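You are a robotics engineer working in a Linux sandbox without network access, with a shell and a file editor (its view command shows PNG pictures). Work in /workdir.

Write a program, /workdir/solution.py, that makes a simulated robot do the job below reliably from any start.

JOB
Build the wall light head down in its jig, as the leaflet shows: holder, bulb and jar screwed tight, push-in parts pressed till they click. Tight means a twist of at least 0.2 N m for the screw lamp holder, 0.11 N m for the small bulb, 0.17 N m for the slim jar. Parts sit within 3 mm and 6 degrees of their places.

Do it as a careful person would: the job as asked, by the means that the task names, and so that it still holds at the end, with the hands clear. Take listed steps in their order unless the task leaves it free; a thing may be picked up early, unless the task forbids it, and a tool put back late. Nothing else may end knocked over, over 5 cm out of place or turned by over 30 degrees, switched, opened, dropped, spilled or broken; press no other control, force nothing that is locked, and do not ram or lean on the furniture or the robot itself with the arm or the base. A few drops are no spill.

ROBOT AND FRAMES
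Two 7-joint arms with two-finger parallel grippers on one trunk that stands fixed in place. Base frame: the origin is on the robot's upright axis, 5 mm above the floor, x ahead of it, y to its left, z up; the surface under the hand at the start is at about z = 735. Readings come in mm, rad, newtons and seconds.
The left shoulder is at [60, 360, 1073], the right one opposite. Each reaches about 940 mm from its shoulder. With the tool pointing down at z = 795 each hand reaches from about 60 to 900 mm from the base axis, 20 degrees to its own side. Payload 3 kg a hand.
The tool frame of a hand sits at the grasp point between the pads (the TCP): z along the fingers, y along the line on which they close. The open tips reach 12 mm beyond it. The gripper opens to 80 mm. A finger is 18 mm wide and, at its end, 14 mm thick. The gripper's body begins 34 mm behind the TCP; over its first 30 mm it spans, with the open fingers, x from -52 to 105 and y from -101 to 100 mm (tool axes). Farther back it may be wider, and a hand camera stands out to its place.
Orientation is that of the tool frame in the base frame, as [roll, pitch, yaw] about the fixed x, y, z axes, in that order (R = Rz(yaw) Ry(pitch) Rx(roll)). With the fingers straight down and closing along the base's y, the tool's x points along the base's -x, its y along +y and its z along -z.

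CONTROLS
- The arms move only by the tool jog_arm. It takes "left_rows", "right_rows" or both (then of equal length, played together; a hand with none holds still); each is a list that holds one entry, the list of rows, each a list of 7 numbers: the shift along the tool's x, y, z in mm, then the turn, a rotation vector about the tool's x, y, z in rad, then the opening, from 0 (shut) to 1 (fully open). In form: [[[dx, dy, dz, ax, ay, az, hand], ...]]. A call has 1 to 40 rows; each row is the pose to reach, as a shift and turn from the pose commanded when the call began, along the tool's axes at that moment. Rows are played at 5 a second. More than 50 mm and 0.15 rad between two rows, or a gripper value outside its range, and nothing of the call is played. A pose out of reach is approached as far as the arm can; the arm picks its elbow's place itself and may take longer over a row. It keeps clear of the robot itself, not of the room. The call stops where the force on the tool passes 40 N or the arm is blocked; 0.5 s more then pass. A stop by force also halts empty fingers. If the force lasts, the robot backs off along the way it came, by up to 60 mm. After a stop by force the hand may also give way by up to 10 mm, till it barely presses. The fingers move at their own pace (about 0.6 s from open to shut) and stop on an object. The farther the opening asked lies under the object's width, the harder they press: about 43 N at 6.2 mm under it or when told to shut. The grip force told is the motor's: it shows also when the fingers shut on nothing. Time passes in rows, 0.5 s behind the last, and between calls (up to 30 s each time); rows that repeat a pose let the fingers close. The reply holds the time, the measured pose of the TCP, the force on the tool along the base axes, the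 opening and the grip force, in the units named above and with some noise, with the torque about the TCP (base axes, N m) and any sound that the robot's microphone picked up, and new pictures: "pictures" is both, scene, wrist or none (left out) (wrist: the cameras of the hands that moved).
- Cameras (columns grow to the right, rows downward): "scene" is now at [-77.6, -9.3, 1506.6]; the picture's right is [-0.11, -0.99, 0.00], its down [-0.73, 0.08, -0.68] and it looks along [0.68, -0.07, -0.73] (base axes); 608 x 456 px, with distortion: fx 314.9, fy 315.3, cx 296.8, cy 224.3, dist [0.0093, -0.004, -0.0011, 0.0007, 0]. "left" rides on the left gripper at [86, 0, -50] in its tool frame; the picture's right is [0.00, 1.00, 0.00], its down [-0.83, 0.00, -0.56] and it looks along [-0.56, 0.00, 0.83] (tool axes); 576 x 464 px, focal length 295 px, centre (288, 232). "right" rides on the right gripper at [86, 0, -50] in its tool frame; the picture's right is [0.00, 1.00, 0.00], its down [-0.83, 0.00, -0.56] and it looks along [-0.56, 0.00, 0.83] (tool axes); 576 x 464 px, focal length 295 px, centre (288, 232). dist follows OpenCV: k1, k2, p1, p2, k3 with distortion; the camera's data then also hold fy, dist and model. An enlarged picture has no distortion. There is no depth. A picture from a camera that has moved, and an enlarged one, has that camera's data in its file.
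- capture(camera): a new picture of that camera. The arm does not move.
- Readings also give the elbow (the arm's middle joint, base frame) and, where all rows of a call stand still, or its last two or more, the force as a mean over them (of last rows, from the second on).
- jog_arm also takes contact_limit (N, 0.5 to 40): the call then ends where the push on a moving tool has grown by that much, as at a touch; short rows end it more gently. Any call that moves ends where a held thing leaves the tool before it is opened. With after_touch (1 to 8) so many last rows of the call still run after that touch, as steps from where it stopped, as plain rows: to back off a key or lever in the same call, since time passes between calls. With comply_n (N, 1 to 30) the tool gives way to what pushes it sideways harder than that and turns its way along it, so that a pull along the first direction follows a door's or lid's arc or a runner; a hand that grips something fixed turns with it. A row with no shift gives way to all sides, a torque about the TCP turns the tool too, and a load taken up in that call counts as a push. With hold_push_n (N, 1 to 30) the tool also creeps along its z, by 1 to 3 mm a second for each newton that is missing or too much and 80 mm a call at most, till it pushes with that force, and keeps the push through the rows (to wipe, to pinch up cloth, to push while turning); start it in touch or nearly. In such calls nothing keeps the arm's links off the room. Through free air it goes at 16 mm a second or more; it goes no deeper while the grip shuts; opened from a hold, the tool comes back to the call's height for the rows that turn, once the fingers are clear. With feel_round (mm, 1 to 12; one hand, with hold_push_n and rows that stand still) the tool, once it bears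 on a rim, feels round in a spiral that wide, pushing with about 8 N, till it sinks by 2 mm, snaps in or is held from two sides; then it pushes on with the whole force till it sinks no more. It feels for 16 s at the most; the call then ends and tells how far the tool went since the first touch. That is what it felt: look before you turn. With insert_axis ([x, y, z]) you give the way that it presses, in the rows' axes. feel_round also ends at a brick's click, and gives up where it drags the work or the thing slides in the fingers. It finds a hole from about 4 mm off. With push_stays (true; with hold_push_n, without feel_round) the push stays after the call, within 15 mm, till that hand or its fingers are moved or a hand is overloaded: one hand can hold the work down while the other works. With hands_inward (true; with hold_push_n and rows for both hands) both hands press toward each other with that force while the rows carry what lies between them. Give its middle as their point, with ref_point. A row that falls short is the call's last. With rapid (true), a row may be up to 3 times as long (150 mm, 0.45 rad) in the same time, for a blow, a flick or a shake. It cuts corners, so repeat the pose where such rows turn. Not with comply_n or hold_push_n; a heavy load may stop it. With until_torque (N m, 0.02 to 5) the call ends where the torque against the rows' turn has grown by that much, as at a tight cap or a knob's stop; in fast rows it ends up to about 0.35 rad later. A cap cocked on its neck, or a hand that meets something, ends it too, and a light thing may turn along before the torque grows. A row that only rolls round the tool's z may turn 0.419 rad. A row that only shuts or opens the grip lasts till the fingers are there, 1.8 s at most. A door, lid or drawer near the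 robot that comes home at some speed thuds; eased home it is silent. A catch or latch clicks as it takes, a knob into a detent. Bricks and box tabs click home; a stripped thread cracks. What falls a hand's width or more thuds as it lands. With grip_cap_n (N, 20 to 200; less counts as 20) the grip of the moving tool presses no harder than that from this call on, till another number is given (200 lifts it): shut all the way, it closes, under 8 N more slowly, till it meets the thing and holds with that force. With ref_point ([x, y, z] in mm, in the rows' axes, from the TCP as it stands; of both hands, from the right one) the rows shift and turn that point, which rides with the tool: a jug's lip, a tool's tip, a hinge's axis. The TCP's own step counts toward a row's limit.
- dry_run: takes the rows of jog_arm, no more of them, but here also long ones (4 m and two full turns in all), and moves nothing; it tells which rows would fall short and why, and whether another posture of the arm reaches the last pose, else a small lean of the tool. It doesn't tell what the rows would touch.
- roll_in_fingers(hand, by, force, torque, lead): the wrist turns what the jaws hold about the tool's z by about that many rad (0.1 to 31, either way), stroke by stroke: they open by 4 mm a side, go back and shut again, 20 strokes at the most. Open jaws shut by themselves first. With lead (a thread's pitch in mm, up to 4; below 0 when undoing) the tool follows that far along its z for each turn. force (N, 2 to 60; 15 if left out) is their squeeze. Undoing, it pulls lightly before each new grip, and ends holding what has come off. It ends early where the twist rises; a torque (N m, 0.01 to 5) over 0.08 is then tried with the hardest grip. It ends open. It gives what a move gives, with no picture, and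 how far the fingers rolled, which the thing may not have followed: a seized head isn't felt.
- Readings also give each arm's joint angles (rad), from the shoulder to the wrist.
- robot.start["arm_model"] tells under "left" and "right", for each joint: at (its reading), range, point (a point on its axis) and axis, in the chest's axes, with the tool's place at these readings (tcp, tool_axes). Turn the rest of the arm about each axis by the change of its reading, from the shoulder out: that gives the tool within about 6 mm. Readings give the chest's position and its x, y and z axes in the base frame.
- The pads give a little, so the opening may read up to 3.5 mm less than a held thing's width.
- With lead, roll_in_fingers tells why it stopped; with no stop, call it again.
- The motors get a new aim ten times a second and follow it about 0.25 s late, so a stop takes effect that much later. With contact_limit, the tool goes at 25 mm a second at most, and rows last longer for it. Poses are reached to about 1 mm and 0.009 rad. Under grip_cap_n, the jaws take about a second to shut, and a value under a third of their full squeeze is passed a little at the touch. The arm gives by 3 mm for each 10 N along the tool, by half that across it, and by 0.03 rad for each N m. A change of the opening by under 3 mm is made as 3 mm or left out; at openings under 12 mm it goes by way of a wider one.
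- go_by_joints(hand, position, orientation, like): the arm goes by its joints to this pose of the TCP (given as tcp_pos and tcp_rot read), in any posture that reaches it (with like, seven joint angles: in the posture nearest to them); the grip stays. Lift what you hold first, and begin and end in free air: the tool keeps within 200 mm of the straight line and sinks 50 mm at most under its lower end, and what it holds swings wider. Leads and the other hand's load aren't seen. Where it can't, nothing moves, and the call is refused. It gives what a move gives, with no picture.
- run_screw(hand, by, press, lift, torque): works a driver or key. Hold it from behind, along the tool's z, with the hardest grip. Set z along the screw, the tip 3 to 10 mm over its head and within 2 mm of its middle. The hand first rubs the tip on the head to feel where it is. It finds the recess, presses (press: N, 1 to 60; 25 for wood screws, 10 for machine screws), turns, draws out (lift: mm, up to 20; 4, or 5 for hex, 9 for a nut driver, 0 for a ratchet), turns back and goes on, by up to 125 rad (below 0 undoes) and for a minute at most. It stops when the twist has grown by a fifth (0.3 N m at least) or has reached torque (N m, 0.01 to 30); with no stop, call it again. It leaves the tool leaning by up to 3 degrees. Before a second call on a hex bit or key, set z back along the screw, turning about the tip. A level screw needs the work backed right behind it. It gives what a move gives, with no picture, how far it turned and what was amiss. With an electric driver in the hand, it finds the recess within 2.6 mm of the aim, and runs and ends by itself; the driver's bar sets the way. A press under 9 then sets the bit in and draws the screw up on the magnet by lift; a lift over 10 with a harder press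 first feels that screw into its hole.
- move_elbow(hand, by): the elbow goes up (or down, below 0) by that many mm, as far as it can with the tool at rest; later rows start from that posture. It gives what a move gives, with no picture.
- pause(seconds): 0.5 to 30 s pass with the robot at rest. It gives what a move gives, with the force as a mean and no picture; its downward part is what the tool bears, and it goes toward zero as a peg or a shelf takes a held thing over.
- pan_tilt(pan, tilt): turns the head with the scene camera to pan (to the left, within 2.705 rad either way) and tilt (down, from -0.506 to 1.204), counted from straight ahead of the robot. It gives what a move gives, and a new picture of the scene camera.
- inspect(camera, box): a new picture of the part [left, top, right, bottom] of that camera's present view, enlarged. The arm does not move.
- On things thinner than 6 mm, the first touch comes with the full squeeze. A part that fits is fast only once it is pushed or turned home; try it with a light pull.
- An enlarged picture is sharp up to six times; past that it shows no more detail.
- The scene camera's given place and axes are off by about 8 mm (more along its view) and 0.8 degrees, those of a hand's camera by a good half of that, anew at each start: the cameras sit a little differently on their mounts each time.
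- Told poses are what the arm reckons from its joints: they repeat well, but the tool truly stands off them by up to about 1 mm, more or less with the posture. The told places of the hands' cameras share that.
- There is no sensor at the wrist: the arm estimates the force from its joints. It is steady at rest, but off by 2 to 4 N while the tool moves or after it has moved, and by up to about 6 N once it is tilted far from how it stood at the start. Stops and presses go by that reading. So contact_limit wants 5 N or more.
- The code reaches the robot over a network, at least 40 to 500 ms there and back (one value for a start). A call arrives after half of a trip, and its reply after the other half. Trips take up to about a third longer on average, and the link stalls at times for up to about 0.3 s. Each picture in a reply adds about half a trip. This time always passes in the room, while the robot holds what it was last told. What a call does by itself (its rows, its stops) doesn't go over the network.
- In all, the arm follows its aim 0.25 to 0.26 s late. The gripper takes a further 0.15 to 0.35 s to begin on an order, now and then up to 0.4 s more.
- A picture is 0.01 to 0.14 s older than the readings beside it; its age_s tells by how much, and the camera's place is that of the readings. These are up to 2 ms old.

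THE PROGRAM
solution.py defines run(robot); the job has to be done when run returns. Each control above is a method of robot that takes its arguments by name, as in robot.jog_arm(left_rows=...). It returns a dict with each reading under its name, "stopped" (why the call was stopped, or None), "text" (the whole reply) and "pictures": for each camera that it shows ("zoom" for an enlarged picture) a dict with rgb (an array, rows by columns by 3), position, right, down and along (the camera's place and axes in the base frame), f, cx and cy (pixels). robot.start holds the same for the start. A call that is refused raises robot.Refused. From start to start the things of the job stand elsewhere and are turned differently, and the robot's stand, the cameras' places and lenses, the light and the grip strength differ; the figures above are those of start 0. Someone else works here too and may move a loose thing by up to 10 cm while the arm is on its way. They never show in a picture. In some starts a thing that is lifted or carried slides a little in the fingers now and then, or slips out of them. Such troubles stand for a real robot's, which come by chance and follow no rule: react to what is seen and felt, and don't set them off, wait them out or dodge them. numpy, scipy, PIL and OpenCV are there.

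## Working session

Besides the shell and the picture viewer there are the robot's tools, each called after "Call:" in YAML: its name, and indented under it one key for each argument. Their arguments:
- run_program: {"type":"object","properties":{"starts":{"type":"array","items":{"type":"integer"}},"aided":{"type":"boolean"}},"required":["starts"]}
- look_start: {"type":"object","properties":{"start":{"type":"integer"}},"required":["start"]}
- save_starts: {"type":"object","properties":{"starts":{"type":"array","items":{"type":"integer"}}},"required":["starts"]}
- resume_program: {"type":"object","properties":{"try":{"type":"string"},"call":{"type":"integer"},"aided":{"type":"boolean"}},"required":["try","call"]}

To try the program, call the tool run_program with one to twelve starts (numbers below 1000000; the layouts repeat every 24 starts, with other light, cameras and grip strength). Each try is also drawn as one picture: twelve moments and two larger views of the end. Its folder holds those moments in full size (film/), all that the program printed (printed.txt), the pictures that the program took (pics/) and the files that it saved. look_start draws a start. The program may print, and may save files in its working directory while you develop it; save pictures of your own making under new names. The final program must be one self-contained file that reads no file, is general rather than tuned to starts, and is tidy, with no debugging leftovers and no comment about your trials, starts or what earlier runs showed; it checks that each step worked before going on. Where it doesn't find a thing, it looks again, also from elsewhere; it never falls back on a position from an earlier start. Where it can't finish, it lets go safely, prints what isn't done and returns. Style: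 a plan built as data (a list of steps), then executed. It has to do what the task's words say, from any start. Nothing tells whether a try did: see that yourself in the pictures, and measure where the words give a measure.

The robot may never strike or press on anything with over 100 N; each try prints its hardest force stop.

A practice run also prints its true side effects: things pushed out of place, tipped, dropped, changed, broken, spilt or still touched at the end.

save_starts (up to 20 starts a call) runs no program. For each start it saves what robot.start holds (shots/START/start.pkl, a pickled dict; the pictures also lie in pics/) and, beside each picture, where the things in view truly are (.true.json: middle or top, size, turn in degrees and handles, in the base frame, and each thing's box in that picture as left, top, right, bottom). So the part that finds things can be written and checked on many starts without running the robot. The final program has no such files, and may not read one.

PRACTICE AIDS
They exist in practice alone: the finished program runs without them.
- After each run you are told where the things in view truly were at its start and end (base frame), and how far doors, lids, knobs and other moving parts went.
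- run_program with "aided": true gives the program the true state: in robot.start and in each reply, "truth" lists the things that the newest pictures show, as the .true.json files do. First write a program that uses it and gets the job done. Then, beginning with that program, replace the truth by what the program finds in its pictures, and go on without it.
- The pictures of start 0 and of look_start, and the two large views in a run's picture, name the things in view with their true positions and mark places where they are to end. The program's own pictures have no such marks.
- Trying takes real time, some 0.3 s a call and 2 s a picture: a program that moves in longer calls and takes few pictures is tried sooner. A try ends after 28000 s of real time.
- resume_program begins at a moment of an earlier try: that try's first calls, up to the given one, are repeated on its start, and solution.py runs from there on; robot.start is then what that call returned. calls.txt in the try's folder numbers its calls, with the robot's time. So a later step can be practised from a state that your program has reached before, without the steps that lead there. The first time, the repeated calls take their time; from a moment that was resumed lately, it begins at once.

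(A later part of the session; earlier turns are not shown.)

View /workdir/v/ends.png

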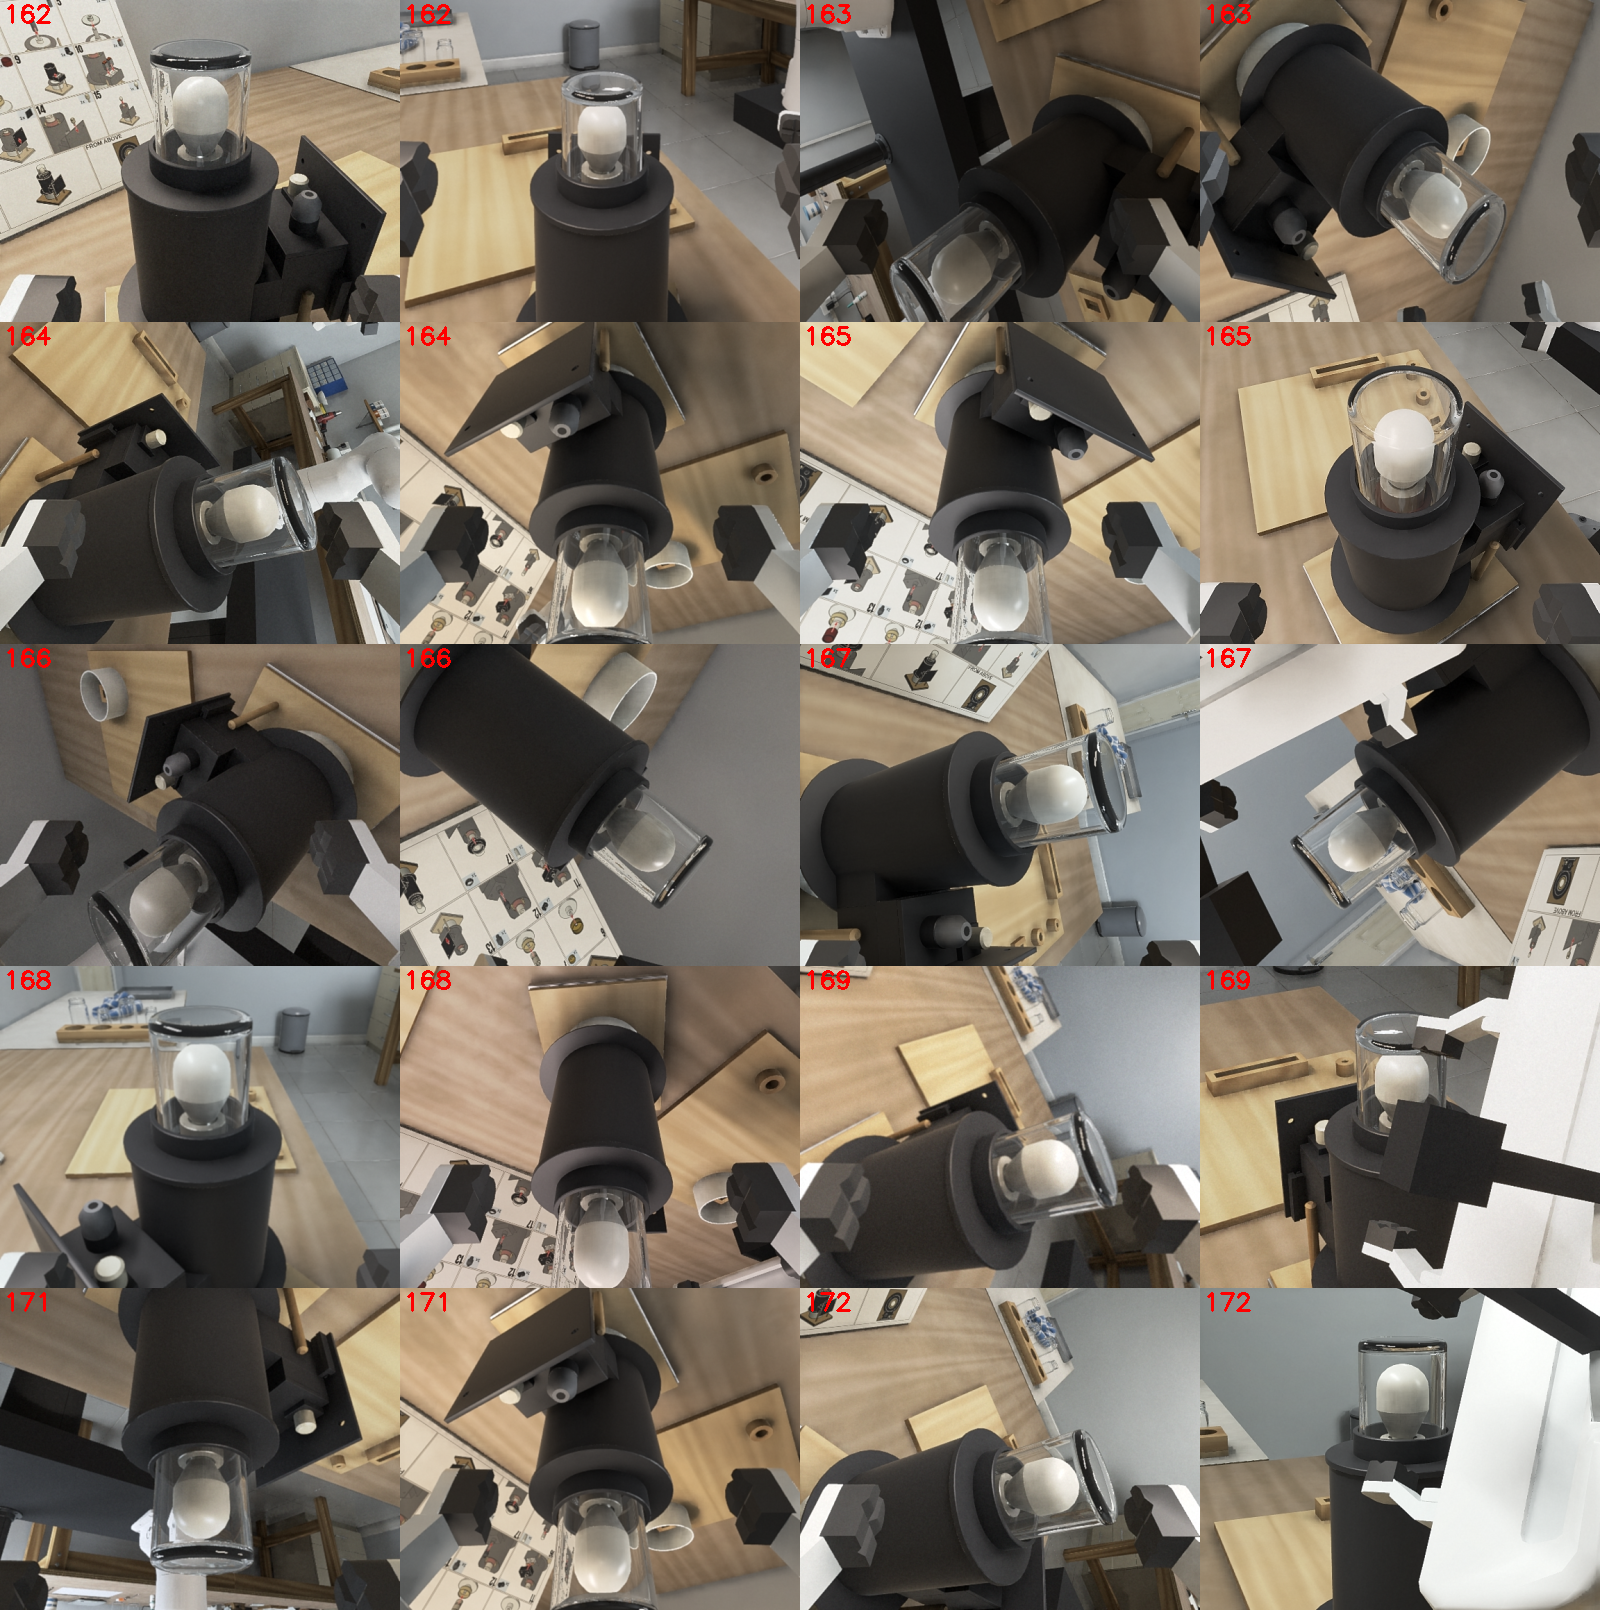

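View /workdir/runs/055_start172/film.png

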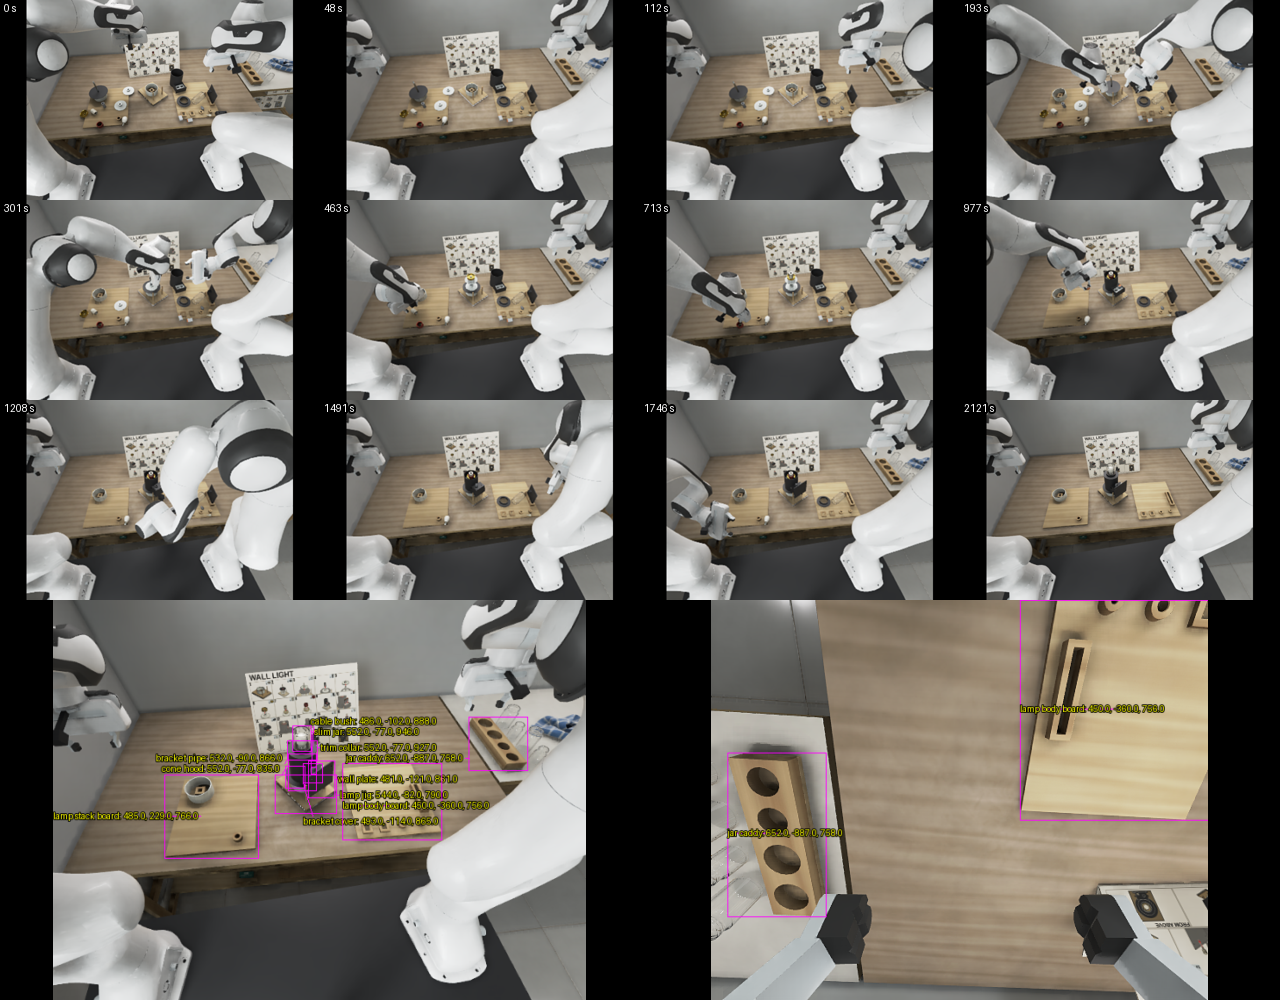

